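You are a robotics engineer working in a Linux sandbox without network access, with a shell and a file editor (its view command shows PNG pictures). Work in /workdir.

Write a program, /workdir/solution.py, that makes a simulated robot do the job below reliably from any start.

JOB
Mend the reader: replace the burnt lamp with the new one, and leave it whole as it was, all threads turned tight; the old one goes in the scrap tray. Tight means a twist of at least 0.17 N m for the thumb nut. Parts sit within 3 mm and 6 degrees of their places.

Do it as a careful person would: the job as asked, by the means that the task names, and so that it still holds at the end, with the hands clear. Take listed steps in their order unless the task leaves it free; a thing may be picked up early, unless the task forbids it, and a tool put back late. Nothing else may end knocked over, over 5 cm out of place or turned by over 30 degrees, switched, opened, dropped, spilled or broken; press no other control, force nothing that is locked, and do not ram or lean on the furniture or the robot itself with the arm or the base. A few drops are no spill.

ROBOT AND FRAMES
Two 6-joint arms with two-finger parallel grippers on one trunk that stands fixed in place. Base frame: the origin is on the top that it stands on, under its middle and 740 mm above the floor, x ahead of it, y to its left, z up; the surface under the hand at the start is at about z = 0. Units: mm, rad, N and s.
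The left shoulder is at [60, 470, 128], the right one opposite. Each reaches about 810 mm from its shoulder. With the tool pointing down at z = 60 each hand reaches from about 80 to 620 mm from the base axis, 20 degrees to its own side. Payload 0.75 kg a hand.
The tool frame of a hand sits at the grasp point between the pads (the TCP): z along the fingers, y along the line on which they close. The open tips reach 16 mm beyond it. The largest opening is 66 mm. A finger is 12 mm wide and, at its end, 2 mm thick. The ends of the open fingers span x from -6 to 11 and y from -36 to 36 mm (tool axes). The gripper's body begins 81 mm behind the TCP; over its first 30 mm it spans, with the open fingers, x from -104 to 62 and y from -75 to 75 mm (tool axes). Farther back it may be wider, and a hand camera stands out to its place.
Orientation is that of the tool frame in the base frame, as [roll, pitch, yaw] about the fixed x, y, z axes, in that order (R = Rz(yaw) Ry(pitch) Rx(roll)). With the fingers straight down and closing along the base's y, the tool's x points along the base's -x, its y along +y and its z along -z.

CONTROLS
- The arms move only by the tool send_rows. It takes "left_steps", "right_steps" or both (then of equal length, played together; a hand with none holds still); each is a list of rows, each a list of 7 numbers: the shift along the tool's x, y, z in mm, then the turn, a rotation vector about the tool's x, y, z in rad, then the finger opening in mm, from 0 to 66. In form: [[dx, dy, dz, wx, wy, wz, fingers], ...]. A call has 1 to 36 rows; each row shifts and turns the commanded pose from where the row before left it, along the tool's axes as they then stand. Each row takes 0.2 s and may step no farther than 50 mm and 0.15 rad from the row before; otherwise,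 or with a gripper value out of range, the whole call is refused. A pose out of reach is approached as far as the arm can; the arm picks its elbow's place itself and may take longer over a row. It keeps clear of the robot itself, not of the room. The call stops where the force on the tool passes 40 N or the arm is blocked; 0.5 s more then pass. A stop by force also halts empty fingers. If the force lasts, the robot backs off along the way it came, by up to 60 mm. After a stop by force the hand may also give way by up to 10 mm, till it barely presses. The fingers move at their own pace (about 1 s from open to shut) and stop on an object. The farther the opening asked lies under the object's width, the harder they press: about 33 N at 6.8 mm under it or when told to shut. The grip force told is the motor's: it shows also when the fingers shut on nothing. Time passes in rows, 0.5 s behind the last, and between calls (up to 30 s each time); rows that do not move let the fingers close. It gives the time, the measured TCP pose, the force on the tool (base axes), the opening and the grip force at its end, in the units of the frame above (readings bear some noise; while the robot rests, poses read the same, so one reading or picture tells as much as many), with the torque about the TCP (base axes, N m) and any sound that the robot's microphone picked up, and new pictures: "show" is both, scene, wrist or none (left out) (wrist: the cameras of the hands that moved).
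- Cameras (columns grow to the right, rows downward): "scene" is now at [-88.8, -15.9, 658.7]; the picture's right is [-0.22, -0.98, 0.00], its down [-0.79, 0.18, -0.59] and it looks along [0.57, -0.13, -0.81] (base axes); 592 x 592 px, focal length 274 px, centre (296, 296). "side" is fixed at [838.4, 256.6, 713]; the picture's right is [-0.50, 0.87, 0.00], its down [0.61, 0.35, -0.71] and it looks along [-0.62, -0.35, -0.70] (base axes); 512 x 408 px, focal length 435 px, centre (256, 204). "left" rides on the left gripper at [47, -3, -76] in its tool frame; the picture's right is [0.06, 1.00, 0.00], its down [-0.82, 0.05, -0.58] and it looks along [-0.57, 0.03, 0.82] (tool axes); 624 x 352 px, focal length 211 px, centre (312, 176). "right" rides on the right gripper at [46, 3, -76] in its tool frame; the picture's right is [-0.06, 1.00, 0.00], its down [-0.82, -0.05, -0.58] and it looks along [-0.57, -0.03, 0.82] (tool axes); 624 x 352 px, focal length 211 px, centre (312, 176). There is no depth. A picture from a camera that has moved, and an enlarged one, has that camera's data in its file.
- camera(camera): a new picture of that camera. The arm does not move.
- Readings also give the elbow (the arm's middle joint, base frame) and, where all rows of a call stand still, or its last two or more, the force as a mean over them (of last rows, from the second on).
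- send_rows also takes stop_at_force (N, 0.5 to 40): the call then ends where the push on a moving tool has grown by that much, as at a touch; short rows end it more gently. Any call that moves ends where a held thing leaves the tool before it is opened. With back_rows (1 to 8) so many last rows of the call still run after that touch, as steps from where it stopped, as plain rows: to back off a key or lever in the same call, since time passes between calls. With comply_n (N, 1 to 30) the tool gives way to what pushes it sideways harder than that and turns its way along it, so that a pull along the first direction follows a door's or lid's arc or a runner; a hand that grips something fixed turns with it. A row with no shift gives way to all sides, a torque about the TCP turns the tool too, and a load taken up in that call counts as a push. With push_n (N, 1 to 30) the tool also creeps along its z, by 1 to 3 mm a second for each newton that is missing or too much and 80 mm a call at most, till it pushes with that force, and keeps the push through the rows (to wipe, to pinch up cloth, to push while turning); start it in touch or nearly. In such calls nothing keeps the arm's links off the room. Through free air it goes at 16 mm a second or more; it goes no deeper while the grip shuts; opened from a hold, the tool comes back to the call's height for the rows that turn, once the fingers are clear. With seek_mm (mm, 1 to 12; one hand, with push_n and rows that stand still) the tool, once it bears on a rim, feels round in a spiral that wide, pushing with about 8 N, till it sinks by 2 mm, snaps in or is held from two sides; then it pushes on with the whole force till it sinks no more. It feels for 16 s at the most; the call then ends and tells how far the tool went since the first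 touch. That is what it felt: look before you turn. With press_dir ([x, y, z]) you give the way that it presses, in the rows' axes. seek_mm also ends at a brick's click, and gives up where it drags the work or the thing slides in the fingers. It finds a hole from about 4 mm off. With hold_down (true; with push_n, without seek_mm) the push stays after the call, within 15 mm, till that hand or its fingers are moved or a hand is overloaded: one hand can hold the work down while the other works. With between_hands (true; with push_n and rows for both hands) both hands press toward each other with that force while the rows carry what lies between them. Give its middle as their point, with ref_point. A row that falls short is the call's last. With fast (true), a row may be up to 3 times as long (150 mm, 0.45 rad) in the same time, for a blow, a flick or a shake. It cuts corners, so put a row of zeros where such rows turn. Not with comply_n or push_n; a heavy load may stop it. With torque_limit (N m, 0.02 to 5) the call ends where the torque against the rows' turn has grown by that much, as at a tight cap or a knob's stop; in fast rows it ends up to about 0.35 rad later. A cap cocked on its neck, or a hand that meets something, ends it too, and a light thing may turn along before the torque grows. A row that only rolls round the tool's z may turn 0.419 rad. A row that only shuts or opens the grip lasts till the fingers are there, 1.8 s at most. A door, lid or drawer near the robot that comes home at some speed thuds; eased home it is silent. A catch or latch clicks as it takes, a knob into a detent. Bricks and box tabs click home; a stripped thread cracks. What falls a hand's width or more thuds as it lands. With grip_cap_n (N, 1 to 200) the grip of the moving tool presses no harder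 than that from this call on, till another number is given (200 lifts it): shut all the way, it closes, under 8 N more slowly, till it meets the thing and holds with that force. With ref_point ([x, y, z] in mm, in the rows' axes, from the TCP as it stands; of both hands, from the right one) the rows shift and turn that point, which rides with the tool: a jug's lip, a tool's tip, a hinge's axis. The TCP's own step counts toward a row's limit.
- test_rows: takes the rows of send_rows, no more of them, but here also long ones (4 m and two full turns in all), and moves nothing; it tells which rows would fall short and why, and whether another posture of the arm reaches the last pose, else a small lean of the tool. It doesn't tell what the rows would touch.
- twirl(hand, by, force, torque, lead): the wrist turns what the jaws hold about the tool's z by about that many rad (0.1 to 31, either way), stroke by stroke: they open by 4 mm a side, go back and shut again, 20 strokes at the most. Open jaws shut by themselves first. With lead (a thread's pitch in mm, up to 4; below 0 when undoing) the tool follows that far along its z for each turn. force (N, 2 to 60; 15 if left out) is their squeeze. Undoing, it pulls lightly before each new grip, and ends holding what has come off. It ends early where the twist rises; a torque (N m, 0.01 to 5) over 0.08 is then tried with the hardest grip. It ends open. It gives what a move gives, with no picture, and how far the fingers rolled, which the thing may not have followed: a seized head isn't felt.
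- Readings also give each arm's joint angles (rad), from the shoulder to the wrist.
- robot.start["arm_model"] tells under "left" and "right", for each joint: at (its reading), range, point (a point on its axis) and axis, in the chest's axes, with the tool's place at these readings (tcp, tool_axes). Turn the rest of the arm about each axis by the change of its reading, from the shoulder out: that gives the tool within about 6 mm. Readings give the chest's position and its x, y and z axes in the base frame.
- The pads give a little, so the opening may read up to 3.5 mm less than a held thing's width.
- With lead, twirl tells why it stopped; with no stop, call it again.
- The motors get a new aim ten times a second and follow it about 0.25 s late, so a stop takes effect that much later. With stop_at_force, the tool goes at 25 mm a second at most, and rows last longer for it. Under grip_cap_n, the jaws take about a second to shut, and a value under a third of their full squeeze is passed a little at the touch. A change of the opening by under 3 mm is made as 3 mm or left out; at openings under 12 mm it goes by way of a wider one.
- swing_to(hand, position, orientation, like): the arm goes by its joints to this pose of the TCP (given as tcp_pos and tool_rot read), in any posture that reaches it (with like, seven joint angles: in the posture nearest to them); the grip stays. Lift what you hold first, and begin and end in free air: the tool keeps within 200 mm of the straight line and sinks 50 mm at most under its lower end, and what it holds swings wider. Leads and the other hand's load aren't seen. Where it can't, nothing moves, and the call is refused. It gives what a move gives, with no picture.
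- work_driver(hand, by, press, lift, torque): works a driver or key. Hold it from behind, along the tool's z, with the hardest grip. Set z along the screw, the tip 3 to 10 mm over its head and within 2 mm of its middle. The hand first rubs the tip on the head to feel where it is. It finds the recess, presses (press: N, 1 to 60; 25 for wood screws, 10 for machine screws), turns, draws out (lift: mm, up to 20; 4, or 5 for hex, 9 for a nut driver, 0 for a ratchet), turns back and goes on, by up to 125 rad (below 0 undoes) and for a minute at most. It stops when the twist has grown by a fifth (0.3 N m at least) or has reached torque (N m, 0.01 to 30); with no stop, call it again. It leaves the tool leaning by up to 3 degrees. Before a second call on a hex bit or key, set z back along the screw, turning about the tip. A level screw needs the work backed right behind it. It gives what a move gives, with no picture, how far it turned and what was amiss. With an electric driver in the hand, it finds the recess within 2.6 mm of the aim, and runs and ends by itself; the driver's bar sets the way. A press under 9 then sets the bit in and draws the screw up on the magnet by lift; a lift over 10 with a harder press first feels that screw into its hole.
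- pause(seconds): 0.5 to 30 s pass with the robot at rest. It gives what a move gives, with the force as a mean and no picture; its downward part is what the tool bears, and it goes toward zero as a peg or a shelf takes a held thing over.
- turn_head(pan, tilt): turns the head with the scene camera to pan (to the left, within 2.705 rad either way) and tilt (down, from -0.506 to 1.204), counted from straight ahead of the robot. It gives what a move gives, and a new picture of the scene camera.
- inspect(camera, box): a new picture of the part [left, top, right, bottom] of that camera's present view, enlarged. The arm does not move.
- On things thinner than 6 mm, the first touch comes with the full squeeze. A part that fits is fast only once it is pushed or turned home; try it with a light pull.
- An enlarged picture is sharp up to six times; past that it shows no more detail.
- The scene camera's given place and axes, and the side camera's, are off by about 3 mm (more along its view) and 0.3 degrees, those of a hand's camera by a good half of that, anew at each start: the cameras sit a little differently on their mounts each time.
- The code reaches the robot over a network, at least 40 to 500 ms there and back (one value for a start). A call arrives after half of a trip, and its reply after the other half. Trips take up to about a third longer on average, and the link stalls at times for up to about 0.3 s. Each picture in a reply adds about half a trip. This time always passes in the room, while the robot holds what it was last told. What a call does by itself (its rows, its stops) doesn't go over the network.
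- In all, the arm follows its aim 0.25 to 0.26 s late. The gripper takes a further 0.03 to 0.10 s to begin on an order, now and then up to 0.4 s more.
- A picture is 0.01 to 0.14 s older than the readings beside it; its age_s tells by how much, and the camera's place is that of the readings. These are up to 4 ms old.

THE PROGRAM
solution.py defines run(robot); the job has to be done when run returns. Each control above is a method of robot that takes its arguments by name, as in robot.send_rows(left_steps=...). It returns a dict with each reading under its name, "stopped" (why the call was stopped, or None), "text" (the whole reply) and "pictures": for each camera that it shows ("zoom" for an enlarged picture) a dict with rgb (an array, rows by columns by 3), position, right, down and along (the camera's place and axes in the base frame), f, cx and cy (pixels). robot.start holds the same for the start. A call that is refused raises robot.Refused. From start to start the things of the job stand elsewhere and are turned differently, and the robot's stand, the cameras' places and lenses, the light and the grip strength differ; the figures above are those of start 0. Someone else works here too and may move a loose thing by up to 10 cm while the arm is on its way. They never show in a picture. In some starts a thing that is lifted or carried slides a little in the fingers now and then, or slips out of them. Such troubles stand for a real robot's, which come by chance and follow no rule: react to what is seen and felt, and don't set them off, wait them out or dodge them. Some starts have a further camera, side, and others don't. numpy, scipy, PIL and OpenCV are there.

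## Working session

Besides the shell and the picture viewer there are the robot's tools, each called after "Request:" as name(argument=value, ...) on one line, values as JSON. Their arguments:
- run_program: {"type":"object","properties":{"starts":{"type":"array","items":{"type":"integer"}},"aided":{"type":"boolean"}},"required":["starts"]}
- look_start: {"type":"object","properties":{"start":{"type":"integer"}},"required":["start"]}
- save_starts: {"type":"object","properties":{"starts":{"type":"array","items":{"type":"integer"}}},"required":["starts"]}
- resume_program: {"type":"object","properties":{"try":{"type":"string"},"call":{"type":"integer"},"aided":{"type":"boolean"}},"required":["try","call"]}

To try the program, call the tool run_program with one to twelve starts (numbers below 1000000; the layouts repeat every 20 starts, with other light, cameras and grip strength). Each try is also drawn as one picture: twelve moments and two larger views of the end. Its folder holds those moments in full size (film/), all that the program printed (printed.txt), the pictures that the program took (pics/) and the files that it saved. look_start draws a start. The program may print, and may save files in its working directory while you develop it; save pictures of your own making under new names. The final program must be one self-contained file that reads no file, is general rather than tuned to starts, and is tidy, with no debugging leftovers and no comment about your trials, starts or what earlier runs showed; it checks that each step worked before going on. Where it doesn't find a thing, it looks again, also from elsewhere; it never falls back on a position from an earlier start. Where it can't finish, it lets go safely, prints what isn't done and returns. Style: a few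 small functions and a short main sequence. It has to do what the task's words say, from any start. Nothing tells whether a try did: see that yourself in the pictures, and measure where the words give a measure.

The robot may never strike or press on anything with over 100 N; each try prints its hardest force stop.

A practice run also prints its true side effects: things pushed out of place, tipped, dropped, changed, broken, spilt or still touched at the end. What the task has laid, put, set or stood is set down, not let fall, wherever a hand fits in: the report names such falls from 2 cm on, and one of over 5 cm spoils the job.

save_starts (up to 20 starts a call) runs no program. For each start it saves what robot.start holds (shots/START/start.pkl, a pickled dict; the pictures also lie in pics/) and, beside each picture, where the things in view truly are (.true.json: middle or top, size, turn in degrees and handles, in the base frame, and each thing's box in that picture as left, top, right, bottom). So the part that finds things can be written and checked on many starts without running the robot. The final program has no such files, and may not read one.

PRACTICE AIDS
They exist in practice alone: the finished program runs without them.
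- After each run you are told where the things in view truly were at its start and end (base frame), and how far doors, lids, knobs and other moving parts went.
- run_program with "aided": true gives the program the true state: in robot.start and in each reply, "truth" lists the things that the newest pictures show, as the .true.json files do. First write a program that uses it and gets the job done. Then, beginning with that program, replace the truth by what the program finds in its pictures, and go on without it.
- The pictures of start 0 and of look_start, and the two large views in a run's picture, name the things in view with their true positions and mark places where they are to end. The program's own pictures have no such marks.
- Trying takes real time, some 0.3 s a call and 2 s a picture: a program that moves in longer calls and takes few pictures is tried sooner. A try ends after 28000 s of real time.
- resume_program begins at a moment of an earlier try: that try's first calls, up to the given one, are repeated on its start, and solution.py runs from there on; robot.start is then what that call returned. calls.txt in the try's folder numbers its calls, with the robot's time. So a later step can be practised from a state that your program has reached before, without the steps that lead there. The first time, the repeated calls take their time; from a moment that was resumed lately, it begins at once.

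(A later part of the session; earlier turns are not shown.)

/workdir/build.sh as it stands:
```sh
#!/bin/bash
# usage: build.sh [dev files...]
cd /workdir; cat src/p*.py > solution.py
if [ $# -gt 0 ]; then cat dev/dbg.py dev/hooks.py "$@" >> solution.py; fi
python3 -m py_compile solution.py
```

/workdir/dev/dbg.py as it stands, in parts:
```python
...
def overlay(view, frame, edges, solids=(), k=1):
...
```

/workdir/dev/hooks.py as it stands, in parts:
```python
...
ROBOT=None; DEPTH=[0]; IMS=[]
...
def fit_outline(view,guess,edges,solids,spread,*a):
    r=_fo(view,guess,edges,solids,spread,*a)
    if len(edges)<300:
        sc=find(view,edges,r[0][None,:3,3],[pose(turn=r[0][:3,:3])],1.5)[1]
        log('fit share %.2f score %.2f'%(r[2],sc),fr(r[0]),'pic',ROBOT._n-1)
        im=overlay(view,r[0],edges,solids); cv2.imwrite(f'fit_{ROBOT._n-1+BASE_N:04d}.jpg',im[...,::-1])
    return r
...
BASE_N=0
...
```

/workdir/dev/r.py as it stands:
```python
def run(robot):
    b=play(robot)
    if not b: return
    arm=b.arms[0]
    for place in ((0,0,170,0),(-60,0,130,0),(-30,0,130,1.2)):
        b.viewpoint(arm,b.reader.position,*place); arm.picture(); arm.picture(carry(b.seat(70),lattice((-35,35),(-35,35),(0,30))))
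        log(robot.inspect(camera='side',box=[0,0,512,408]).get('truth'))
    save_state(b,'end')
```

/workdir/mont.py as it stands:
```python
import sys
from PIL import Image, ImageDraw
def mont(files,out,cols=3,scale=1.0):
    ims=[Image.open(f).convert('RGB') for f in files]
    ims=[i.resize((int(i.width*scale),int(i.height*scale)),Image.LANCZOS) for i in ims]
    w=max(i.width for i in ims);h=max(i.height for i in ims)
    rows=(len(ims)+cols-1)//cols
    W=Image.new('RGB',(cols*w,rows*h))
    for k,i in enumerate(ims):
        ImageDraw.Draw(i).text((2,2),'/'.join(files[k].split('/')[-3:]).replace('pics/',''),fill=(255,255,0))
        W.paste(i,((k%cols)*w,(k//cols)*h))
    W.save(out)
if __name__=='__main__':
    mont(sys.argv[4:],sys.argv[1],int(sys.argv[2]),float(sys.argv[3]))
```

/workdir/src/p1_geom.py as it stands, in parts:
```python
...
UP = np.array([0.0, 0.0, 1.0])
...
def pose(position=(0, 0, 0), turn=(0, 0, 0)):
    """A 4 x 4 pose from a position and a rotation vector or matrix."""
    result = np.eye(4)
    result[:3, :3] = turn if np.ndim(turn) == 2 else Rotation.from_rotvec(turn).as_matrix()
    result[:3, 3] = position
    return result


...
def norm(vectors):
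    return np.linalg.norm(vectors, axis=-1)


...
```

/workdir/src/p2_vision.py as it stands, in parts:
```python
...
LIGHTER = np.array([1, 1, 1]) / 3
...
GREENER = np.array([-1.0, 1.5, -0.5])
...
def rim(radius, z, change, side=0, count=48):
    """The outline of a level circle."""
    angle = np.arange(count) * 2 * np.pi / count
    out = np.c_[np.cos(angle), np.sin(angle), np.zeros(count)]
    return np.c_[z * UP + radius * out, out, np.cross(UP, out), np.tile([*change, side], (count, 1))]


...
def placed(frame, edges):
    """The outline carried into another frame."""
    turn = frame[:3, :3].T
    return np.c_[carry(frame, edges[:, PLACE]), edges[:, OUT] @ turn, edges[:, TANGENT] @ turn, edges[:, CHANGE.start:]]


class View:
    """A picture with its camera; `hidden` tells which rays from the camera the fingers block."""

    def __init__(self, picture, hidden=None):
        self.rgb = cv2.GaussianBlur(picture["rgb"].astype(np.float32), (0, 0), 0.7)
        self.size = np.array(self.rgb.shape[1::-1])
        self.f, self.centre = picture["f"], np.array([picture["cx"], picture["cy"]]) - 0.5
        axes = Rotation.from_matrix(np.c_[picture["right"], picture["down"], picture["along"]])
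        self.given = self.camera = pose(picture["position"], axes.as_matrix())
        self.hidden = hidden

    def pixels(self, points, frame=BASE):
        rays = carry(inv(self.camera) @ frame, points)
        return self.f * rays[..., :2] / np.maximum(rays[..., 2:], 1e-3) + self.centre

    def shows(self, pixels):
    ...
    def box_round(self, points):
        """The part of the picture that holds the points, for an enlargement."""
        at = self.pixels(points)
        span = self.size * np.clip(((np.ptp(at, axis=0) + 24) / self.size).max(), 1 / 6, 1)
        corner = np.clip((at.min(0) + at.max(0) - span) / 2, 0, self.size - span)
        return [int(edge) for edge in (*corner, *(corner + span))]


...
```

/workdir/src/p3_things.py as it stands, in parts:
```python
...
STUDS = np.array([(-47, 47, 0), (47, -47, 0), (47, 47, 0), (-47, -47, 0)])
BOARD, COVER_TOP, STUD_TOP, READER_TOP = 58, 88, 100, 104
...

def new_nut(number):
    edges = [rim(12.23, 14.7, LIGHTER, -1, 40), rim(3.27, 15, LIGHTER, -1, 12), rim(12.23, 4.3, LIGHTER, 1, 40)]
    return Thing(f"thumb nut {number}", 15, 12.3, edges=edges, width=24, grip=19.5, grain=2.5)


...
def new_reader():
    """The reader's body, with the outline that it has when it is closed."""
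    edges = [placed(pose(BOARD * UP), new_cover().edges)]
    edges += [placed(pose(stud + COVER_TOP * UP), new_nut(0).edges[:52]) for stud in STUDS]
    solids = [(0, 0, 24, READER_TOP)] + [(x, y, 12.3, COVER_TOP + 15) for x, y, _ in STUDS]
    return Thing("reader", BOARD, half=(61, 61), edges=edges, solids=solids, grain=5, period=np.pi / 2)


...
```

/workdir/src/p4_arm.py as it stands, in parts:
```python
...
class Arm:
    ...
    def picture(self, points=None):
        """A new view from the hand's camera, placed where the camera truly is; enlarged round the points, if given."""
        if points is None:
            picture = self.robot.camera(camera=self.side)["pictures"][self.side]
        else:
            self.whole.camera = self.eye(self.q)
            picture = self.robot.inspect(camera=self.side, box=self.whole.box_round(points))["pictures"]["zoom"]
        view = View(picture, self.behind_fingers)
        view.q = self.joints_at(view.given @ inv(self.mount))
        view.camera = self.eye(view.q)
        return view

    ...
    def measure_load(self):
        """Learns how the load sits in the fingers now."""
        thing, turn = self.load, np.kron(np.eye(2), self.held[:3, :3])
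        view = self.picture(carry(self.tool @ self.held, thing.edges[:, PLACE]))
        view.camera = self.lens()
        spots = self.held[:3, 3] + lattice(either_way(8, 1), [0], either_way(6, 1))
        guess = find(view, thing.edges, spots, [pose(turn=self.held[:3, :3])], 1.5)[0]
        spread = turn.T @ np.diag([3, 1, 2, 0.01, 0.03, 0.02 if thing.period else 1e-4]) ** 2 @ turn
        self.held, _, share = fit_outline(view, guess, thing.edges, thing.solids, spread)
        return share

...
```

```bash
cd /workdir && cut -c1-190 runs/018_start0/log.txt | grep -v '^\[[0-9]*\] *calibrate True' | head -90; for s in 2 4; do grep -E 'fit|load|lowered' runs/018_start$s/log.txt | cut -c1-170| tail -4; done; python3 mont.py pics/m.png 2 1 $(ls runs/018_start0/fit_*.jpg | tail -2) $(ls runs/018_start4/fit_*.jpg | tail -2)
```

```text
[0] ===== 0 find the things
[0] > seek_from_above _ leaflet 
[1]  go left [300.  390.1 255.2] yaw -18.4 tilt [-0.  0.] None calls 1 miss [ 0.5  1.  -1.9] [-0.3  0.3 -0.1] t=2.9
[2]  go left [300.  390.1 240. ] yaw -18.4 tilt [-0.  0.] None calls 1 miss [ 0.3 -1.   0.5] [ 0.  -0.1  0. ] t=4.4
[3]  go right [ 300.  -390.1  253.7] yaw 18.4 tilt [-0. -0.] None calls 1 miss [ 0.3 -0.9 -2.1] [0.1 0.3 0. ] t=7.8
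[4]  go right [ 300.  -390.1  240. ] yaw 18.4 tilt [-0. -0.] None calls 1 miss [-1.1 -0.9 -0. ] [-0.1  0.2  0. ] t=9.3
[5]  fit share 1.00 score 0.94 [604.5  59.9   0.4] yaw -1.5 tilt [-0.6 -0.6] pic 5
[5] > seek_from_above _ reader 
[9]  fit share 0.88 score 0.83 [ 0.  -0.3  2.6] yaw -0.0 tilt [0. 0.] pic 9
[9] fingers True -2.644936396730202
[10] go left [320.  115.8 239.5] yaw -53.7 tilt [-0.  0.] None calls 1 miss [-0.9 -2.3  0.9] [-0.3 -0.1 -0.6] t=24.2
[11] go left [320.  115.8 200. ] yaw -53.7 tilt [-0.  0.] None calls 1 miss [-1.   1.   2.2] [ 0.1 -0.2  0.1] t=26.0
[14] go left [331.8  99.7 201. ] yaw 26.5 tilt [-0. -0.] None calls 1 miss [-0.2 -0.7 -0. ] [-0.3 -0.2  0.3] t=31.4
[15] go left [331.8  99.7 170. ] yaw 26.5 tilt [-0. -0.] None calls 1 miss [-0.5  0.1  0.2] [0.1 0.1 0.1] t=33.1
[18] go left [331.8  99.7 170. ] yaw -133.9 tilt [0. 0.] None calls 1 miss [-0.1 -0.8  2.1] [-0.2 -0.1 -0.1] t=41.3
[21] go left [401.7  89.  167.9] yaw -2.3 tilt [-0.  0.] None calls 1 miss [ 2.   1.4 -0.6] [ 0.3 -0.1  0.5] t=48.5
[22] go left [401.7  89.  160. ] yaw -2.3 tilt [-0.  0.] None calls 1 miss [0.5 1.4 0.8] [-0.1 -0.1  0.1] t=50.0
[25] go left [321.1  29.8 160. ] yaw -105.2 tilt [0. 0.] None calls 1 miss [-1.2 -3.   0.3] [-0.2  0.2 -0.3] t=56.3
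[26] go left [321.1  29.8 160. ] yaw -105.2 tilt [0. 0.] None calls 1 miss [-1.4 -0.5 -0.6] [ 0.   0.2 -0.1] t=57.8
[29] go left [290.4 156.1 160.7] yaw -53.7 tilt [-0.  0.] None calls 1 miss [0.2 2.8 0.5] [ 0.1 -0.3  0.4] t=62.3
[32]  fit share 0.81 score 0.77 [ 0.  -1.   1.3] yaw 0.0 tilt [0. 0.] pic 32
[32] fingers True -1.3376777983734485
[33] go left [290.2 153.3 240. ] yaw -54.1 tilt [0.3 0.1] None calls 1 miss [ 0.4  0.2 -1. ] [0.1 0.1 0.2] t=65.9
[34] go left [300.  390.1 240. ] yaw -18.4 tilt [-0.  0.] None calls 1 miss [ 0.2 -0.  -1.4] [ 0.1  0.5 -0.6] t=69.0
[35] go right [275.6 -18.1 240. ] yaw 64.5 tilt [-0. -0.] None calls 1 miss [-1.2  1.4  0.8] [ 0.3 -0.1  0.3] t=73.0
[36] go right [285.5   2.5 200. ] yaw 64.5 tilt [-0. -0.] None calls 1 miss [-1.2 -1.4 -0.9] [-0.4  0.1 -0.2] t=74.7
[39] go right [286.1   3.9 197. ] yaw 144.7 tilt [ 0. -0.] None calls 1 miss [0.7 0.8 6. ] [ 0.7 -0.3  0.1] t=80.2
[40] go right [291.7  15.6 170. ] yaw 144.7 tilt [ 0. -0.] None calls 1 miss [ 0.5 -0.5 -0.4] [ 0.   0.  -0.2] t=81.7
[43] go right [291.3  15.5 170.6] yaw 144.8 tilt [-0.2 -0.2] None calls 1 miss [-0.4 -0.4  4. ] [ 0.6 -0.3  0.1] t=84.2
[44] go right [291.6  15.4 170.6] yaw -15.7 tilt [-0.  0.] None calls 1 miss [-0.5  1.1  2.4] [ 0.1 -0.3 -0.1] t=91.5
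[47] go right [255.8  32.  168.3] yaw 114.5 tilt [ 0. -0.] None calls 1 miss [-3.  -1.1 -4.1] [-0.7  0.4  0.4] t=98.7
[48] go right [257.1  35.4 160. ] yaw 114.5 tilt [ 0. -0.] None calls 1 miss [-0.5  1.6 -1.7] [-0.2 -0.  -0.1] t=100.3
[51] go right [328.5   0.6 161.7] yaw 14.5 tilt [-0. -0.] None calls 1 miss [ 0.6  0.2 -2.6] [ 0.   0.1 -0.2] t=106.6
[52] go right [328.8   1.2 160. ] yaw 14.5 tilt [-0. -0.] None calls 1 miss [1.6 0.7 2.1] [ 0.6 -0.4 -0.2] t=108.2
[55] go right [293.6  19.6 160. ] yaw 64.5 tilt [-0. -0.] None calls 1 miss [-2.8  0.3 -0.2] [-0.   0.3  0.3] t=112.8
[57] > seek _ scrap tray [331.81  99.68   0.  ] 
[57]  > seek_from_above _ scrap tray 
[58]   go right [277.9 -19.1 240. ] yaw 64.2 tilt [-0.3 -0. ] None calls 1 miss [-0.3  0.8  5.7] [ 0.6 -0.4  0. ] t=116.0
[59]   go right [ 300.  -390.1  240. ] yaw 18.4 tilt [-0. -0.] None calls 1 miss [-0.2 -1.  -4. ] [-0.5  0.8 -0.2] t=119.9
[60]   go right [ 300.  -390.1  240. ] yaw 18.4 tilt [-0. -0.] None calls 1 miss [ 0.1 -0.2 -1.2] [0.  0.1 0. ] t=121.4
[63]   fit share 0.59 score 0.83 [ 421.5 -161.2   -0.4] yaw 89.9 tilt [-0.1 -0.1] pic 63
[63] > seek _ new lamp [331.81  99.68   0.  ] 
[63]  > seek_from_above _ new lamp 
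[66]   fit share 1.00 score 1.00 [ 138.1 -154.1    0.1] yaw -0.0 tilt [-0.  0.] pic 66
[66] STATE 1 t 121.4
[66] ===== 1 take off the thumb nut 1
[68] go left [284.9 146.8 241.2] yaw -55.2 tilt [-0.  0.] None calls 1 miss [ 0.2 -0.4  0.8] [-0.3 -0.4 -0.4] t=133.9
[69] go left [284.9 146.8 136. ] yaw -55.2 tilt [-0.  0.] None calls 1 miss [-0.7 -1.1  0.2] [-0.3  0.1  0.1] t=136.1
[70] go left [284.9 146.8 124. ] yaw -55.2 tilt [-0.  0.] 1.5 calls 1 miss [ 0.1  0.1 -0.4] [ 0.1 -0.1  0.1] t=137.7
[71] go left [284.9 146.8 107.5] yaw -55.2 tilt [-0.  0.] 1.5 calls 1 miss [-0.7  0.3 -0.3] [ 0.2 -0.   0. ] t=139.2
[74] go left [284.9 146.8 107.5] yaw 141.5 tilt [ 0. -0.] 1.2 calls 1 miss [-0.6  0.2  0.2] [-0.1 -0.1  0.4] t=144.0
[75] t=145.3 grip left [285.7 145.9 107.5] yaw 141.2 tilt [-0.1 -0.1] F [2.3, -3.2, -0.4] T [0.08, 0.1, -0.05] w 23.4 32.4 
[79] go left [284.9 146.8 108.4] yaw 141.3 tilt [ 0. -0.] 1.2 calls 1 miss [-0.1 -0.1  0.9] [0.  0.2 0.4] t=155.7
[80] t=157.0 grip left [284.9 146.6 107.4] yaw 141.1 tilt [-0.1  0.1] F [3.3, -5.6, 2.1] T [0.27, -0.03, -0.02] w 23.4 33.5 
[84] go left [284.9 146.8 109.3] yaw 141.6 tilt [ 0. -0.] 1.2 calls 1 miss [-0.3  0.2  0.7] [-0.1  0.1  0.2] t=167.3
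[85] t=168.6 grip left [285.8 146.  108.7] yaw 141.4 tilt [-0.1  0.2] F [-1.4, 1.6, 0.8] T [-0.1, -0.04, 0.0] w 23.1 33.4 
[90] go left [284.9 146.8 110.3] yaw 141.5 tilt [ 0. -0.] 1.2 calls 2 miss [-0.2 -0.3  0.8] [ 0.   0.1 -0.1] t=180.5
[91] t=181.8 grip left [284.8 146.9 109.6] yaw 141.6 tilt [-0.2  0.1] F [6.0, -6.4, 0.7] T [0.05, 0.2, 0.06] w 23.1 33.1 
[96] go left [284.9 146.8 111.2] yaw 141.5 tilt [ 0. -0.] 1.2 calls 2 miss [ 0.6 -0.1  1. ] [-0.   0.1  0.2] t=193.6
[97] t=195.1 grip left [284.3 147.1 110.2] yaw 141.3 tilt [-0.1 -0.1] F [0.6, -1.8, -0.6] T [0.12, -0.07, -0.13] w 23.4 32.7 
[101] go left [284.9 146.8 112.1] yaw 141.6 tilt [ 0. -0.] 1.2 calls 1 miss [0.8 0.5 0.2] [ 0.3 -0.1  0.2] t=205.8
[102] t=207.1 grip left [284.9 146.6 111.9] yaw 142.0 tilt [-0.1  0.2] F [-1.7, 6.0, 0.3] T [-0.17, 0.17, -0.08] w 23.1 33.2 
[107] go left [284.9 146.8 113. ] yaw 141.7 tilt [ 0. -0.] 1.2 calls 2 miss [ 0.4  0.1 -0.8] [ 0.3 -0.  -0.3] t=218.9
[108] t=220.5 grip left [285.2 146.4 114.4] yaw 142.0 tilt [0.  0.3] F [-4.7, 5.5, -0.1] T [-0.03, -0.09, 0.01] w 23.1 33.2 
[112] go left [284.9 146.8 113.5] yaw -52.6 tilt [-0.  0.] 1.2 calls 1 miss [0.1 0.3 0.7] [ 0.2 -0.2 -0. ] t=229.5
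[113] t=230.8 grip left [284.5 147.  112.4] yaw -52.1 tilt [0.1 0.3] F [3.3, -3.6, -0.1] T [-0.05, 0.01, -0.11] w 23.9 32.7 
[115] go left [284.5 147.  125.4] yaw -52.1 tilt [0.1 0.3] None calls 1 miss [-0.8  1.1  0.4] [ 0.   0.  -0.3] t=234.6
[115] > put_down _ left [330. 280.   0.] yaw -0.0 tilt [0. 0.] 
[116]  go left [285.3 145.9 141. ] yaw -51.8 tilt [0.1 0.4] None calls 1 miss [0.3 1.1 1.1] [-0.1 -0.3  0. ] t=236.3
[117]  go left [330.2 279.1 141. ] yaw -51.7 tilt [0.2 0.2] None calls 1 miss [ 1.7  1.4 -0.1] [ 0.1  0.3 -0.4] t=238.6
[118]  go left [330.2 279.1  43.4] yaw -51.7 tilt [0.2 0.2] None calls 1 miss [1.8 1.1 0.1] [-0.  -0.2 -0.2] t=240.8
[119]  fit share 0.69 score 0.71 [-1.3 -0.2 19.1] yaw -51.6 tilt [1.4 0.4] pic 119
[119]  load thumb nut 1 0.6896551724137931 held [-1.26 -0.16 19.12] change [-2.06 -0.67  0.71] [-0.11  1.35  0.  ]
[120]  go left [329.2 281.5  31.1] yaw -51.7 tilt [-0.6  1.4] 3 calls 1 miss [-0.3  1.   0.3] [ 0.2 -0.3 -0.1] t=242.8
[126]  t=253.2 lowered -0.2 calls 6 left [330.1 281.4  18.9] yaw -51.6 tilt [-0.7  1.4] F [0.1, 0.7, 12.9] T [0.16, 0.15, -0.01] w 23.9 32.9 
[129]  go left [330.9 280.7  58.8] yaw -51.8 tilt [-0.9  1.7] None calls 1 miss [ 0.  -0.6 -1.3] [0.2 0.2 0.2] t=258.0
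[130]   fit share 0.48 score 0.56 [331.3 280.1  -1.4] yaw 0.1 tilt [-0.1 -0.2] pic 130
[130]   !! look Lost('the thumb nut 1 is not where it was')
[130]  !! put_down Lost('the thumb nut 1 is not where it was')
[130] Traceback (most recent call last):
  File "solution.py", line 1037, in play
    log('=====',k,text); action(*args); save_state(bench,k+1)
                         ~~~~~~^^^^^^^
  File "solution.py", line 923, in unscrew
    return bench.put_down(arm, bench.free_spot(nut, [arm]) @ upright(yaw=0))
           ~~~~~~~~~~~~~~^^^^^^^^^^^^^^^^^^^^^^^^^^^^^^^^^^^^^^^^^^^^^^^^^^^
  File "solution.py", line 978, in g
    try: r=f(*a,**k)
           ~^^^^^^^^
  File "solution.py", line 878, in put_down
[145]  fit share 0.69 score 0.60 [-1.2  0.  19.9] yaw -64.6 tilt [ 0.9 -0.4] pic 145
[145]  load thumb nut 1 0.6896551724137931 held [-1.17  0.02 19.94] change [0.47 0.56 1.09] [0.08 1.51 0.  ]
[152]  t=333.1 lowered 0.5 calls 6 left [280.1 180.3  20.5] yaw -64.8 tilt [-1.1  1. ] F [1.4, -1.7, 9.9] T [0.17, 0.09, 0.07] w 23.8 32.7 
[156]   fit share 0.47 score 0.59 [280.6 179.2   1.1] yaw -0.2 tilt [-0.1 -0.3] pic 156
[130]  fit share 0.55 score 0.63 [-1.1  0.2 22.3] yaw -60.5 tilt [0.1 0. ] pic 130
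[130]  load thumb nut 1 0.5517241379310345 held [-1.05  0.18 22.34] change [-0.75 -0.37  1.62] [-0.04  0.49 -0.  ]
[138]  t=297.9 lowered -1.3 calls 7 left [329.7 229.1  21. ] yaw -60.4 tilt [-0.   0.1] F [-3.3, 2.5, 17.0] T [0.25, 0.2, 0.05] w 23.8 32.7 
[142]   fit share 0.44 score 0.56 [330.4 229.    0. ] yaw 0.2 tilt [ 0.2 -0. ] pic 142
```

View /workdir/pics/m.png

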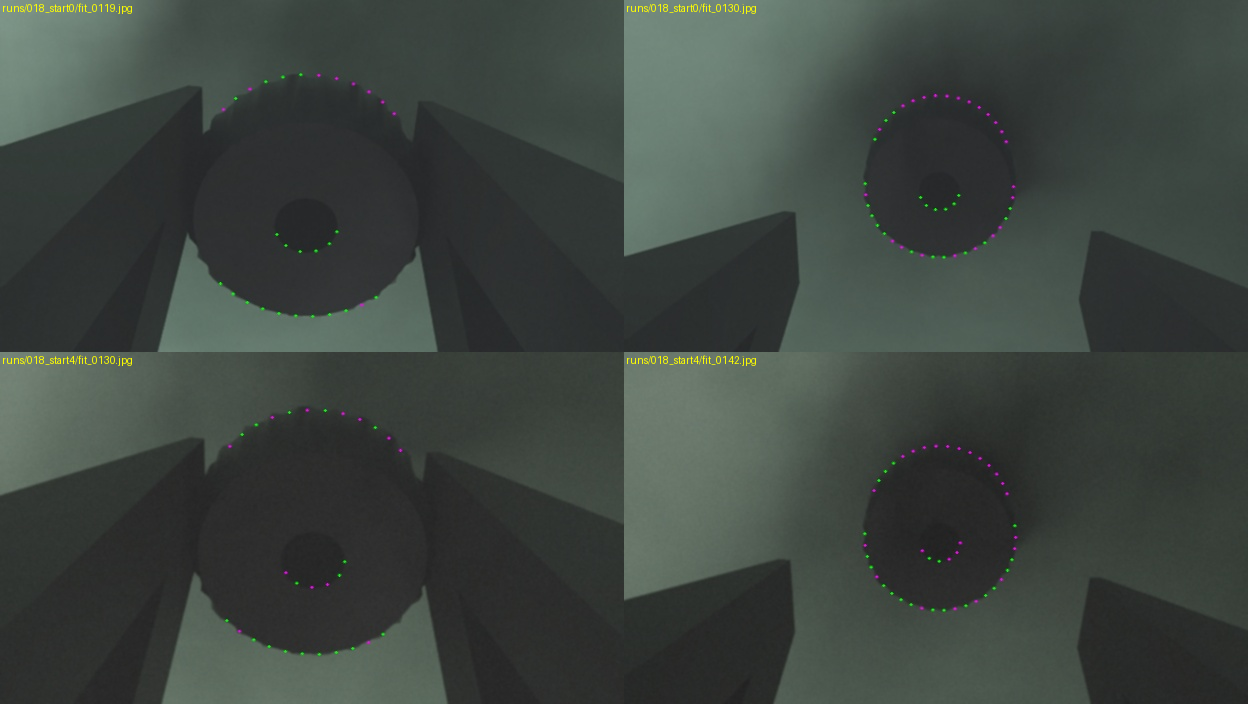

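```bash
cd /workdir && python3 - <<'EOF'
p=open('src/p2_vision.py').read()
p=p.replace('''    """A picture with its camera; `hidden` tells which rays from the camera the fingers block."""

    def __init__(self, picture, hidden=None):
        self.rgb = cv2.GaussianBlur(picture["rgb"].astype(np.float32), (0, 0), 0.7)
        self.size = np.array(self.rgb.shape[1::-1])
        self.f, self.centre = picture["f"], np.array([picture["cx"], picture["cy"]]) - 0.5
''','''    """A picture with its camera, shrunk to a focal length of `f` at most; `hidden` tells which rays from the
    camera the fingers block."""

    def __init__(self, picture, hidden=None, f=np.inf):
        scale = min(1, f / picture["f"])
        rgb = cv2.resize(picture["rgb"].astype(np.float32), None, fx=scale, fy=scale, interpolation=cv2.INTER_AREA)
        self.rgb, self.size = cv2.GaussianBlur(rgb, (0, 0), 0.7), np.array(rgb.shape[1::-1])
        self.f, self.centre = scale * picture["f"], scale * np.array([picture["cx"], picture["cy"]]) - 0.5
''')
open('src/p2_vision.py','w').write(p)
p=open('src/p4_arm.py').read()
p=p.replace('''            picture = self.robot.camera(camera=self.side)["pictures"][self.side]
''','''            view = View(self.robot.camera(camera=self.side)["pictures"][self.side], self.behind_fingers)
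''').replace('''            picture = self.robot.inspect(camera=self.side, box=self.whole.box_round(points))["pictures"]["zoom"]
        view = View(picture, self.behind_fingers)
''','''            picture = self.robot.inspect(camera=self.side, box=self.whole.box_round(points))["pictures"]["zoom"]
            view = View(picture, self.behind_fingers, 3.5 * norm(points - self.whole.camera[:3, 3]).mean())
''')
p=p.replace("np.diag([3, 1, 2, 0.01, 0.03, 0.02","np.diag([3, 1, 2, 0.002, 0.002, 0.02")
open('src/p4_arm.py','w').write(p)
p=open('src/p3_things.py').read()
p=p.replace('''def new_nut(number):
    edges = [rim(12.23, 14.7, LIGHTER, -1, 40), rim(3.27, 15, LIGHTER, -1, 12), rim(12.23, 4.3, LIGHTER, 1, 40)]
''','''def new_nut(number):
    change = LIGHTER + GREENER
    edges = [rim(12.23, 14.7, change, -1, 64), rim(12.23, 4.3, change, 1, 64), rim(3.27, 15, LIGHTER, -1, 16)]
''')
p=p.replace('''    edges += [placed(pose(stud + COVER_TOP * UP), new_nut(0).edges[:52]) for stud in STUDS]
''','''    nut = np.vstack([rim(12.23, 14.7, LIGHTER, -1, 40), rim(3.27, 15, LIGHTER, -1, 12)])
    edges += [placed(pose(stud + COVER_TOP * UP), nut) for stud in STUDS]
''')
open('src/p3_things.py','w').write(p)
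p=open('dev/hooks.py').read()
p=p.replace("im=overlay(view,r[0],edges,solids);","im=overlay(view,r[0],edges,solids,k=624/view.size[0]); pickle.dump(({k:v for k,v in view.__dict__.items() if k not in ('hidden','rgb')},view.rgb.astype(np.float16),guess,r[0]),open(f'fit_{ROBOT._n-1+BASE_N:04d}.pkl','wb'));")
open('dev/hooks.py','w').write(p)
EOF
./build.sh dev/r.py
```

```text
(no output)
```

Request:
run_program(starts=[0,2,4], aided=true)

```text
start 0: the program ran to its end; ended at 667 s after 335 calls; force stops 0; side effects: cr nut2 is still touched; picture: runs/019_start0/film.png
truly, at the start (base frame, mm): new lamp middle [137.0, -154.0, 6.0], turned 14.0 degrees; reader cover middle [330.0, 100.0, 81.0], turned -90.0 degrees; thumb nut middle [283.0, 147.0, 95.0], turned -90.0 degrees; thumb nut middle [377.0, 147.0, 95.0], turned -90.0 degrees; thumb nut middle [283.0, 53.0, 95.0], turned -90.0 degrees; thumb nut middle [377.0, 53.0, 95.0], turned -90.0 degrees; scrap top [420.0, -160.0, 4.0], turned -90.0 degrees; scrap tray middle [420.0, -160.0, 15.0], turned -90.0 degrees; leaflet middle [599.0, 60.0, 133.0], turned -92.0 degrees
truly, at the end (base frame, mm): new lamp middle [137.0, -154.0, 6.0], turned 14.0 degrees; reader cover middle [330.0, 100.0, 81.0], turned -90.0 degrees; thumb nut middle [326.0, 283.0, 8.0], turned 69.0 degrees; thumb nut middle [246.0, 271.0, 8.0], turned 68.0 degrees; thumb nut middle [386.0, 282.0, 21.0], turned 67.0 degrees; thumb nut middle [157.0, 160.0, 8.0], turned 69.0 degrees; scrap top [420.0, -160.0, 4.0], turned -90.0 degrees; leaflet middle [599.0, 60.0, 133.0], turned -92.0 degrees; scrap tray middle [420.0, -160.0, 15.0], turned -90.0 degrees
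FAILED Failed('something is in the way of the thumb nut 4')

start 2: the program ran to its end; ended at 900 s after 419 calls; force stops 0; side effects: none; picture: runs/019_start2/film.png
truly, at the start (base frame, mm): new lamp middle [373.0, 7.0, 6.0], turned 53.0 degrees; reader cover middle [280.0, 0.0, 81.0], turned -90.0 degrees; thumb nut middle [233.0, 47.0, 95.0], turned -90.0 degrees; thumb nut middle [327.0, 47.0, 95.0], turned -90.0 degrees; thumb nut middle [233.0, -47.0, 95.0], turned -90.0 degrees; thumb nut middle [327.0, -47.0, 95.0], turned -90.0 degrees; scrap top [378.0, -149.0, 4.0], turned 98.0 degrees; scrap tray middle [378.0, -149.0, 15.0], turned 98.0 degrees; leaflet middle [559.0, 0.0, 133.0], turned -90.0 degrees
truly, at the end (base frame, mm): new lamp middle [373.0, 7.0, 6.0], turned 53.0 degrees; diffuser ring middle [280.0, 0.0, 76.0], turned -90.0 degrees; reader cover middle [140.0, 157.0, 23.0], turned -105.0 degrees; thumb nut middle [279.0, 178.0, 8.0], turned 54.0 degrees; thumb nut middle [340.0, 177.0, 8.0], turned 64.0 degrees; thumb nut middle [202.0, -173.0, 8.0], turned 71.0 degrees; thumb nut middle [271.0, -173.0, 8.0], turned 60.0 degrees; burnt lamp middle [280.0, 0.0, 64.0], turned -90.0 degrees; scrap top [378.0, -149.0, 4.0], turned 98.0 degrees; scrap tray middle [378.0, -149.0, 15.0], turned 98.0 degrees; leaflet middle [559.0, 0.0, 133.0], turned -90.0 degrees

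start 4: the program ran to its end; ended at 899 s after 440 calls; force stops 0; side effects: none; picture: runs/019_start4/film.png
truly, at the start (base frame, mm): new lamp middle [231.0, -73.0, 6.0], turned 88.0 degrees; reader cover middle [330.0, 50.0, 81.0], turned -90.0 degrees; thumb nut middle [283.0, 97.0, 95.0], turned -90.0 degrees; thumb nut middle [377.0, 97.0, 95.0], turned -90.0 degrees; thumb nut middle [283.0, 3.0, 95.0], turned -90.0 degrees; thumb nut middle [377.0, 3.0, 95.0], turned -90.0 degrees; scrap top [413.0, -128.0, 4.0], turned 172.0 degrees; scrap tray middle [413.0, -128.0, 15.0], turned 172.0 degrees; leaflet middle [608.0, 32.0, 133.0], turned -88.0 degrees
truly, at the end (base frame, mm): new lamp middle [231.0, -73.0, 6.0], turned 88.0 degrees; diffuser ring middle [330.0, 50.0, 76.0], turned -90.0 degrees; reader cover middle [424.0, 329.0, 23.0], turned -45.0 degrees; thumb nut middle [336.0, 230.0, 8.0], turned 60.0 degrees; thumb nut middle [174.0, 168.0, 8.0], turned 70.0 degrees; thumb nut middle [214.0, 221.0, 8.0], turned 57.0 degrees; thumb nut middle [274.0, 231.0, 8.0], turned 66.0 degrees; burnt lamp middle [330.0, 50.0, 64.0], turned -90.0 degrees; scrap top [413.0, -128.0, 4.0], turned 172.0 degrees; scrap tray middle [413.0, -128.0, 15.0], turned 172.0 degrees; leaflet middle [608.0, 32.0, 133.0], turned -88.0 degrees
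```

```bash
cd /workdir; grep -B22 -m1 '!!' runs/019_start0/log.txt | cut -c1-190; for s in 0 2 4; do grep -E 'fit|load|lowered|note' runs/019_start$s/log.txt | cut -c1-120| tail -n +7; done; python3 mont.py pics/m.png 2 1.3 $(ls runs/019_start4/pics/*_left.png | tail -3)  $(ls runs/019_start4/pics/*_zoom.png | tail -6|sed -n '1p;3p;5p')
```

```text
[295] t=579.1 grip left [284.9  53.2 109.5] yaw 136.9 tilt [-0.  0.] F [-0.7, 3.1, 2.8] T [-0.2, -0.07, -0.15] w 23.1 33.2 
[299] go left [284.9  52.9 109.3] yaw 137.1 tilt [ 0. -0.] 1.2 calls 1 miss [ 0.5 -0.2 -0. ] [-0.1 -0.1 -0.1] t=589.4
[300] t=590.9 grip left [284.6  53.2 109.5] yaw 137.3 tilt [ 0.1 -0.1] F [-1.0, 0.8, 0.1] T [-0.04, -0.05, -0.12] w 23.1 32.7 
[304] go left [284.9  52.9 110.3] yaw 136.8 tilt [ 0. -0.] 1.2 calls 1 miss [-0.4  0.2 -0.8] [-0.1  0.1 -0.1] t=601.4
[305] t=602.9 grip left [285.   52.8 110.4] yaw 137.1 tilt [0.1 0. ] F [1.3, -2.5, 6.1] T [0.11, -0.08, 0.02] w 23.1 33.0 
[309] go left [284.9  52.9 111.2] yaw 137.2 tilt [ 0. -0.] 1.2 calls 1 miss [-0.3 -0.2  1.5] [ 0.   0.  -0.5] t=613.3
[310] t=614.9 grip left [285.2  52.9 109.9] yaw 137.9 tilt [0.  0.1] F [1.1, -1.7, 0.5] T [0.14, -0.06, -0.1] w 23.1 33.8 
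[314] go left [284.9  52.9 112.1] yaw 137.2 tilt [ 0. -0.] 1.2 calls 1 miss [ 0.6 -0.3  1.4] [ 0.1  0.  -0.3] t=625.2
[315] t=626.7 grip left [284.2  53.4 110.6] yaw 137.7 tilt [0.3 0.1] F [0.0, 0.0, 2.1] T [0.2, -0.25, -0.01] w 23.1 32.6 
[320] go left [284.9  52.9 113. ] yaw 137.5 tilt [ 0. -0.] 1.2 calls 2 miss [-0.2 -0.  -0.2] [-0.1  0.2 -0.6] t=638.5
[321] t=640.2 grip left [285.   53.1 112.2] yaw 138.1 tilt [-0.   0.1] F [4.2, -7.1, -0.4] T [0.2, -0.06, 0.09] w 23.1 32.8 
[326] go left [284.9  52.9 113.5] yaw -56.7 tilt [-0.  0.] 1.2 calls 2 miss [ 0.8 -0.1 -0.9] [-0.   0.  -0.2] t=650.7
[327] t=652.0 grip left [284.5  52.6 114.7] yaw -56.5 tilt [-0.1  0.2] F [-3.1, 4.3, 0.2] T [0.06, -0.03, -0.04] w 23.9 32.9 
[329] go left [284.5  52.6 127.7] yaw -56.5 tilt [-0.1  0.2] None calls 1 miss [-0.1 -0.1  1.8] [-0.1 -0.  -0.7] t=656.0
[329] > put_down _ left [390. 280.   0.] yaw -0.0 tilt [0. 0.] 
[330]  go left [284.6  52.7 141.9] yaw -55.8 tilt [-0.   0.1] None calls 1 miss [ 0.4 -0.2  1.7] [-0.1 -0.1 -0.4] t=657.6
[331]  go left [389.5 280.  141.9] yaw -55.6 tilt [ 0.1 -0. ] None calls 1 miss [10.2 -3.6 -1.4] [-0.   0.1 -1.1] t=660.8
[332]  go left [389.5 280.   45.7] yaw -55.6 tilt [ 0.1 -0. ] None calls 1 miss [ 4.8 -1.8  1.9] [ 0.1 -0.1 -1.5] t=662.9
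[333]  fit share 0.89 score 0.75 [-1.2 -0.2 22.2] yaw -55.6 tilt [-0.1  0.1] pic 333
[333]  load thumb nut 4 0.8888888888888888 held [-1.18 -0.19 22.21] change [-0.86 -0.63  1.46] [-0.  0. -0.]
[334]  go left [389.5 281.1  34.2] yaw -55.6 tilt [ 0.1 -0. ] 3 calls 1 miss [ 0.9 -0.  -0.9] [ 0.2  0.2 -1.5] t=664.9
[335]  t=666.6 lowered 12.8 calls 1 left [388.8 281.2  35. ] yaw -54.5 tilt [-0.1  0.2] F [-1.7, -0.4, 2.2] T [0.07, 0.03, 0.08] w 23.9 33.5 
[335]  !! put_down Failed('something is in the way of the thumb nut 4')
[122]  load thumb nut 1 0.8444444444444444 held [-2.24 -0.25 21.46] change [-1.46  0.18  2.31] [-0.  0. -0.]
[130]  t=261.0 lowered -1.7 calls 7 left [328.5 282.9  19.8] yaw -51.2 tilt [ 0.3 -0.2] F [-2.5, 2.9, 17.1] T [0.14, 0.1
[134]   fit share 0.61 score 0.68 [329.6 282.2  -2.1] yaw -0.0 tilt [0.1 0. ] pic 134
[190]  fit share 0.80 score 0.77 [-0.1 -0.1 21.3] yaw -48.6 tilt [-0.1  0.2] pic 190
[190]  load thumb nut 2 0.8043478260869565 held [-0.14 -0.1  21.31] change [-1.1  -0.29  1.66] [-0.  0. -0.]
[198]  t=396.7 lowered -2.8 calls 7 left [159.8 159.6  18.6] yaw -48.4 tilt [ 0.1 -0. ] F [-0.7, 0.8, 12.8] T [0.14, 0.1
[202]   fit share 0.74 score 0.77 [159.9 160.3  -2.2] yaw 0.2 tilt [0.3 0.1] pic 202
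[263]  fit share 0.91 score 0.74 [-2.5 -0.2 21.9] yaw -41.1 tilt [ 0.  -0.1] pic 263
[263]  load thumb nut 3 0.9069767441860465 held [-2.47 -0.16 21.89] change [-2.17 -0.28  2.06] [-0. -0.  0.]
[271]  t=537.9 lowered -2.6 calls 7 left [248.2 272.   19.3] yaw -39.3 tilt [-0.2  0.1] F [-5.4, 5.8, 15.6] T [-0.07, 0.
[275]   fit share 0.57 score 0.69 [249.8 270.4  -2.8] yaw 2.6 tilt [0.1 0.2] pic 275
[333]  fit share 0.89 score 0.75 [-1.2 -0.2 22.2] yaw -55.6 tilt [-0.1  0.1] pic 333
[333]  load thumb nut 4 0.8888888888888888 held [-1.18 -0.19 22.21] change [-0.86 -0.63  1.46] [-0.  0. -0.]
[335]  t=666.6 lowered 12.8 calls 1 left [388.8 281.2  35. ] yaw -54.5 tilt [-0.1  0.2] F [-1.7, -0.4, 2.2] T [0.07, 0.0
[74]   fit share 0.49 score 0.50 [371.3   9.9  -1. ] yaw -0.0 tilt [ 0.7 -0.1] pic 74
[81]   fit share 0.80 score 0.95 [371.1   9.1  -0.8] yaw 0.0 tilt [1.  0.5] pic 81
[140]  fit share 0.84 score 0.68 [-0.4  0.  21.2] yaw -64.8 tilt [-0.1 -0.2] pic 140
[140]  load thumb nut 1 0.8444444444444444 held [-0.39  0.04 21.21] change [0.   0.82 1.86] [0. 0. 0.]
[148]  t=330.0 lowered -0.6 calls 7 left [279.6 180.2  20.6] yaw -64.8 tilt [-0.5  0.2] F [-0.3, 0.8, 9.0] T [-0.11, 0.0
[152]   fit share 0.73 score 0.71 [277.9 180.6   0.6] yaw 0.0 tilt [ 0.4 -0.2] pic 152
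[214]  fit share 0.76 score 0.67 [-0.5  0.2 21. ] yaw 58.2 tilt [ 0.1 -0.1] pic 214
[214]  load thumb nut 2 0.7555555555555555 held [-0.51  0.16 21.01] change [-1.4  -0.73  1.48] [-0.  0.  0.]
[222]  t=491.3 lowered -1.0 calls 7 right [ 269.5 -171.5   20. ] yaw 58.4 tilt [-0.3 -0.4] F [-2.6, -5.2, 4.8] T [-0.1, 
[226]   fit share 0.77 score 0.82 [ 269.2 -170.8   -0. ] yaw 0.3 tilt [0.2 0.2] pic 226
[292]  fit share 0.84 score 0.71 [-1.5  0.  19. ] yaw -55.0 tilt [-0.5 -0.2] pic 292
[292]  load thumb nut 3 0.8409090909090909 held [-1.49  0.05 18.96] change [-1.3   0.12  0.84] [-0.  0.  0.]
[299]  t=658.1 lowered -0.1 calls 6 left [339.7 180.1  18.9] yaw -55.2 tilt [-0.  -0.3] F [0.7, -1.2, 9.8] T [0.06, 0.1,
[303]   fit share 0.77 score 0.73 [339.6 179.1   0.4] yaw -0.2 tilt [ 0.2 -0.2] pic 303
[359]  fit share 0.71 score 0.69 [-1.9  0.2 21.4] yaw 68.6 tilt [-0.6  0.2] pic 359
[359]  load thumb nut 4 0.7111111111111111 held [-1.86  0.16 21.36] change [-0.2  -0.79  1.55] [-0. -0. -0.]
[367]  t=810.7 lowered -1.2 calls 7 right [ 200.2 -171.2   20.1] yaw 68.6 tilt [-0.   0.9] F [-0.5, -2.8, 16.2] T [-0.12
[371]   fit share 0.84 score 0.81 [ 200.  -170.1   -0.2] yaw 0.0 tilt [0.3 0. ] pic 371
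[378]    fit share 0.92 score 0.82 [277.2   2.7  58. ] yaw 0.0 tilt [-0.2 -0. ] pic 378
[382]    fit share 0.93 score 0.80 [277.4   2.4  58.3] yaw 0.1 tilt [-0.2 -0. ] pic 382
[391]   fit share 0.87 score 0.74 [-1.7  0.  48. ] yaw -60.3 tilt [-0.5 -0. ] pic 391
[391]   load cover 0.8666666666666667 held [-1.7   0.01 48.04] change [ 0.26  0.45 -0.19] [-0.04  0.01 -0.1 ]
[399]   t=872.7 lowered -0.5 calls 7 left [139.2 160.5  47.5] yaw -75.3 tilt [ 0.3 -0.4] F [-0.1, 1.5, 13.2] T [0.23, 0.
[403]    fit share 0.92 score 0.79 [138.8 159.5  -0.6] yaw -15.0 tilt [-0.3 -0.1] pic 403
[125]  load thumb nut 1 0.8666666666666667 held [-2.91  0.12 21.84] change [-1.98 -0.24  1.76] [-0.  0. -0.]
[133]  t=290.1 lowered -1.7 calls 7 left [329.5 232.6  20.2] yaw -60.4 tilt [ 0.3 -0.7] F [0.3, 1.5, 9.7] T [0.07, 0.05,
[137]   fit share 0.68 score 0.71 [330.6 231.6  -1. ] yaw 0.1 tilt [ 0.1 -0.3] pic 137
[235]  fit share 0.82 score 0.77 [-2.9  0.1 21.3] yaw -57.0 tilt [-0.8  0.1] pic 235
[235]  load thumb nut 2 0.8222222222222222 held [-2.93  0.05 21.31] change [ 0.01 -0.48  1.79] [-0.  0. -0.]
[243]  t=506.8 lowered -1.8 calls 7 left [268.7 232.6  19.6] yaw -57.1 tilt [ 0.6 -0.8] F [-0.9, -0.2, 14.8] T [0.09, 0.
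[247]   fit share 0.61 score 0.70 [269.9 232.2  -1.7] yaw -0.1 tilt [ 0.2 -0.1] pic 247
[308]  fit share 0.82 score 0.78 [-1.9  0.1 22.2] yaw -50.1 tilt [-0.1  0.2] pic 308
[308]  load thumb nut 3 0.8222222222222222 held [-1.87  0.11 22.22] change [-1.76 -0.2   1.79] [-0.  0. -0.]
[317]  t=662.4 lowered -2.3 calls 7 left [168.5 169.1  19.9] yaw -50.2 tilt [0.2 0.3] F [-2.1, 3.7, 16.3] T [0.21, -0.05
[321]   fit share 0.72 score 0.73 [169.3 169.   -0.6] yaw -0.1 tilt [ 0.2 -0.2] pic 321
[381]  fit share 0.82 score 0.75 [-1.4  0.1 22.5] yaw -64.9 tilt [-0.3  0. ] pic 381
[381]  load thumb nut 4 0.8222222222222222 held [-1.35  0.09 22.5 ] change [-0.72 -0.25  1.9 ] [-0.  0. -0.]
[389]  t=814.8 lowered -1.8 calls 6 left [209.2 221.1  20.8] yaw -64.2 tilt [ 0.2 -0.2] F [-2.9, 5.0, 10.4] T [-0.13, -0
[393]   fit share 0.68 score 0.70 [209.3 221.8  -0.6] yaw 0.9 tilt [ 0.3 -0.2] pic 393
[398]    fit share 0.94 score 0.87 [325.9  52.   58.4] yaw 0.3 tilt [-0.2 -0. ] pic 398
[402]    fit share 0.90 score 0.80 [325.7  52.1  58.5] yaw 0.3 tilt [-0.1  0.1] pic 402
[412]   fit share 0.88 score 0.74 [-0.7 -0.2 49.3] yaw -60.0 tilt [-0.1 -0.2] pic 412
[412]   load cover 0.8796992481203008 held [-0.67 -0.18 49.28] change [-0.51  0.19  0.51] [ 0.   -0.02  0.03]
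[419]   t=869.5 lowered 0.2 calls 6 left [418.1 331.   49.5] yaw -15.0 tilt [ 0.3 -0.3] F [0.7, -0.9, 14.2] T [-0.01, 0.
[423]    fit share 0.89 score 0.76 [418.4 331.    0.8] yaw 45.0 tilt [-0.1  0.1] pic 423
```

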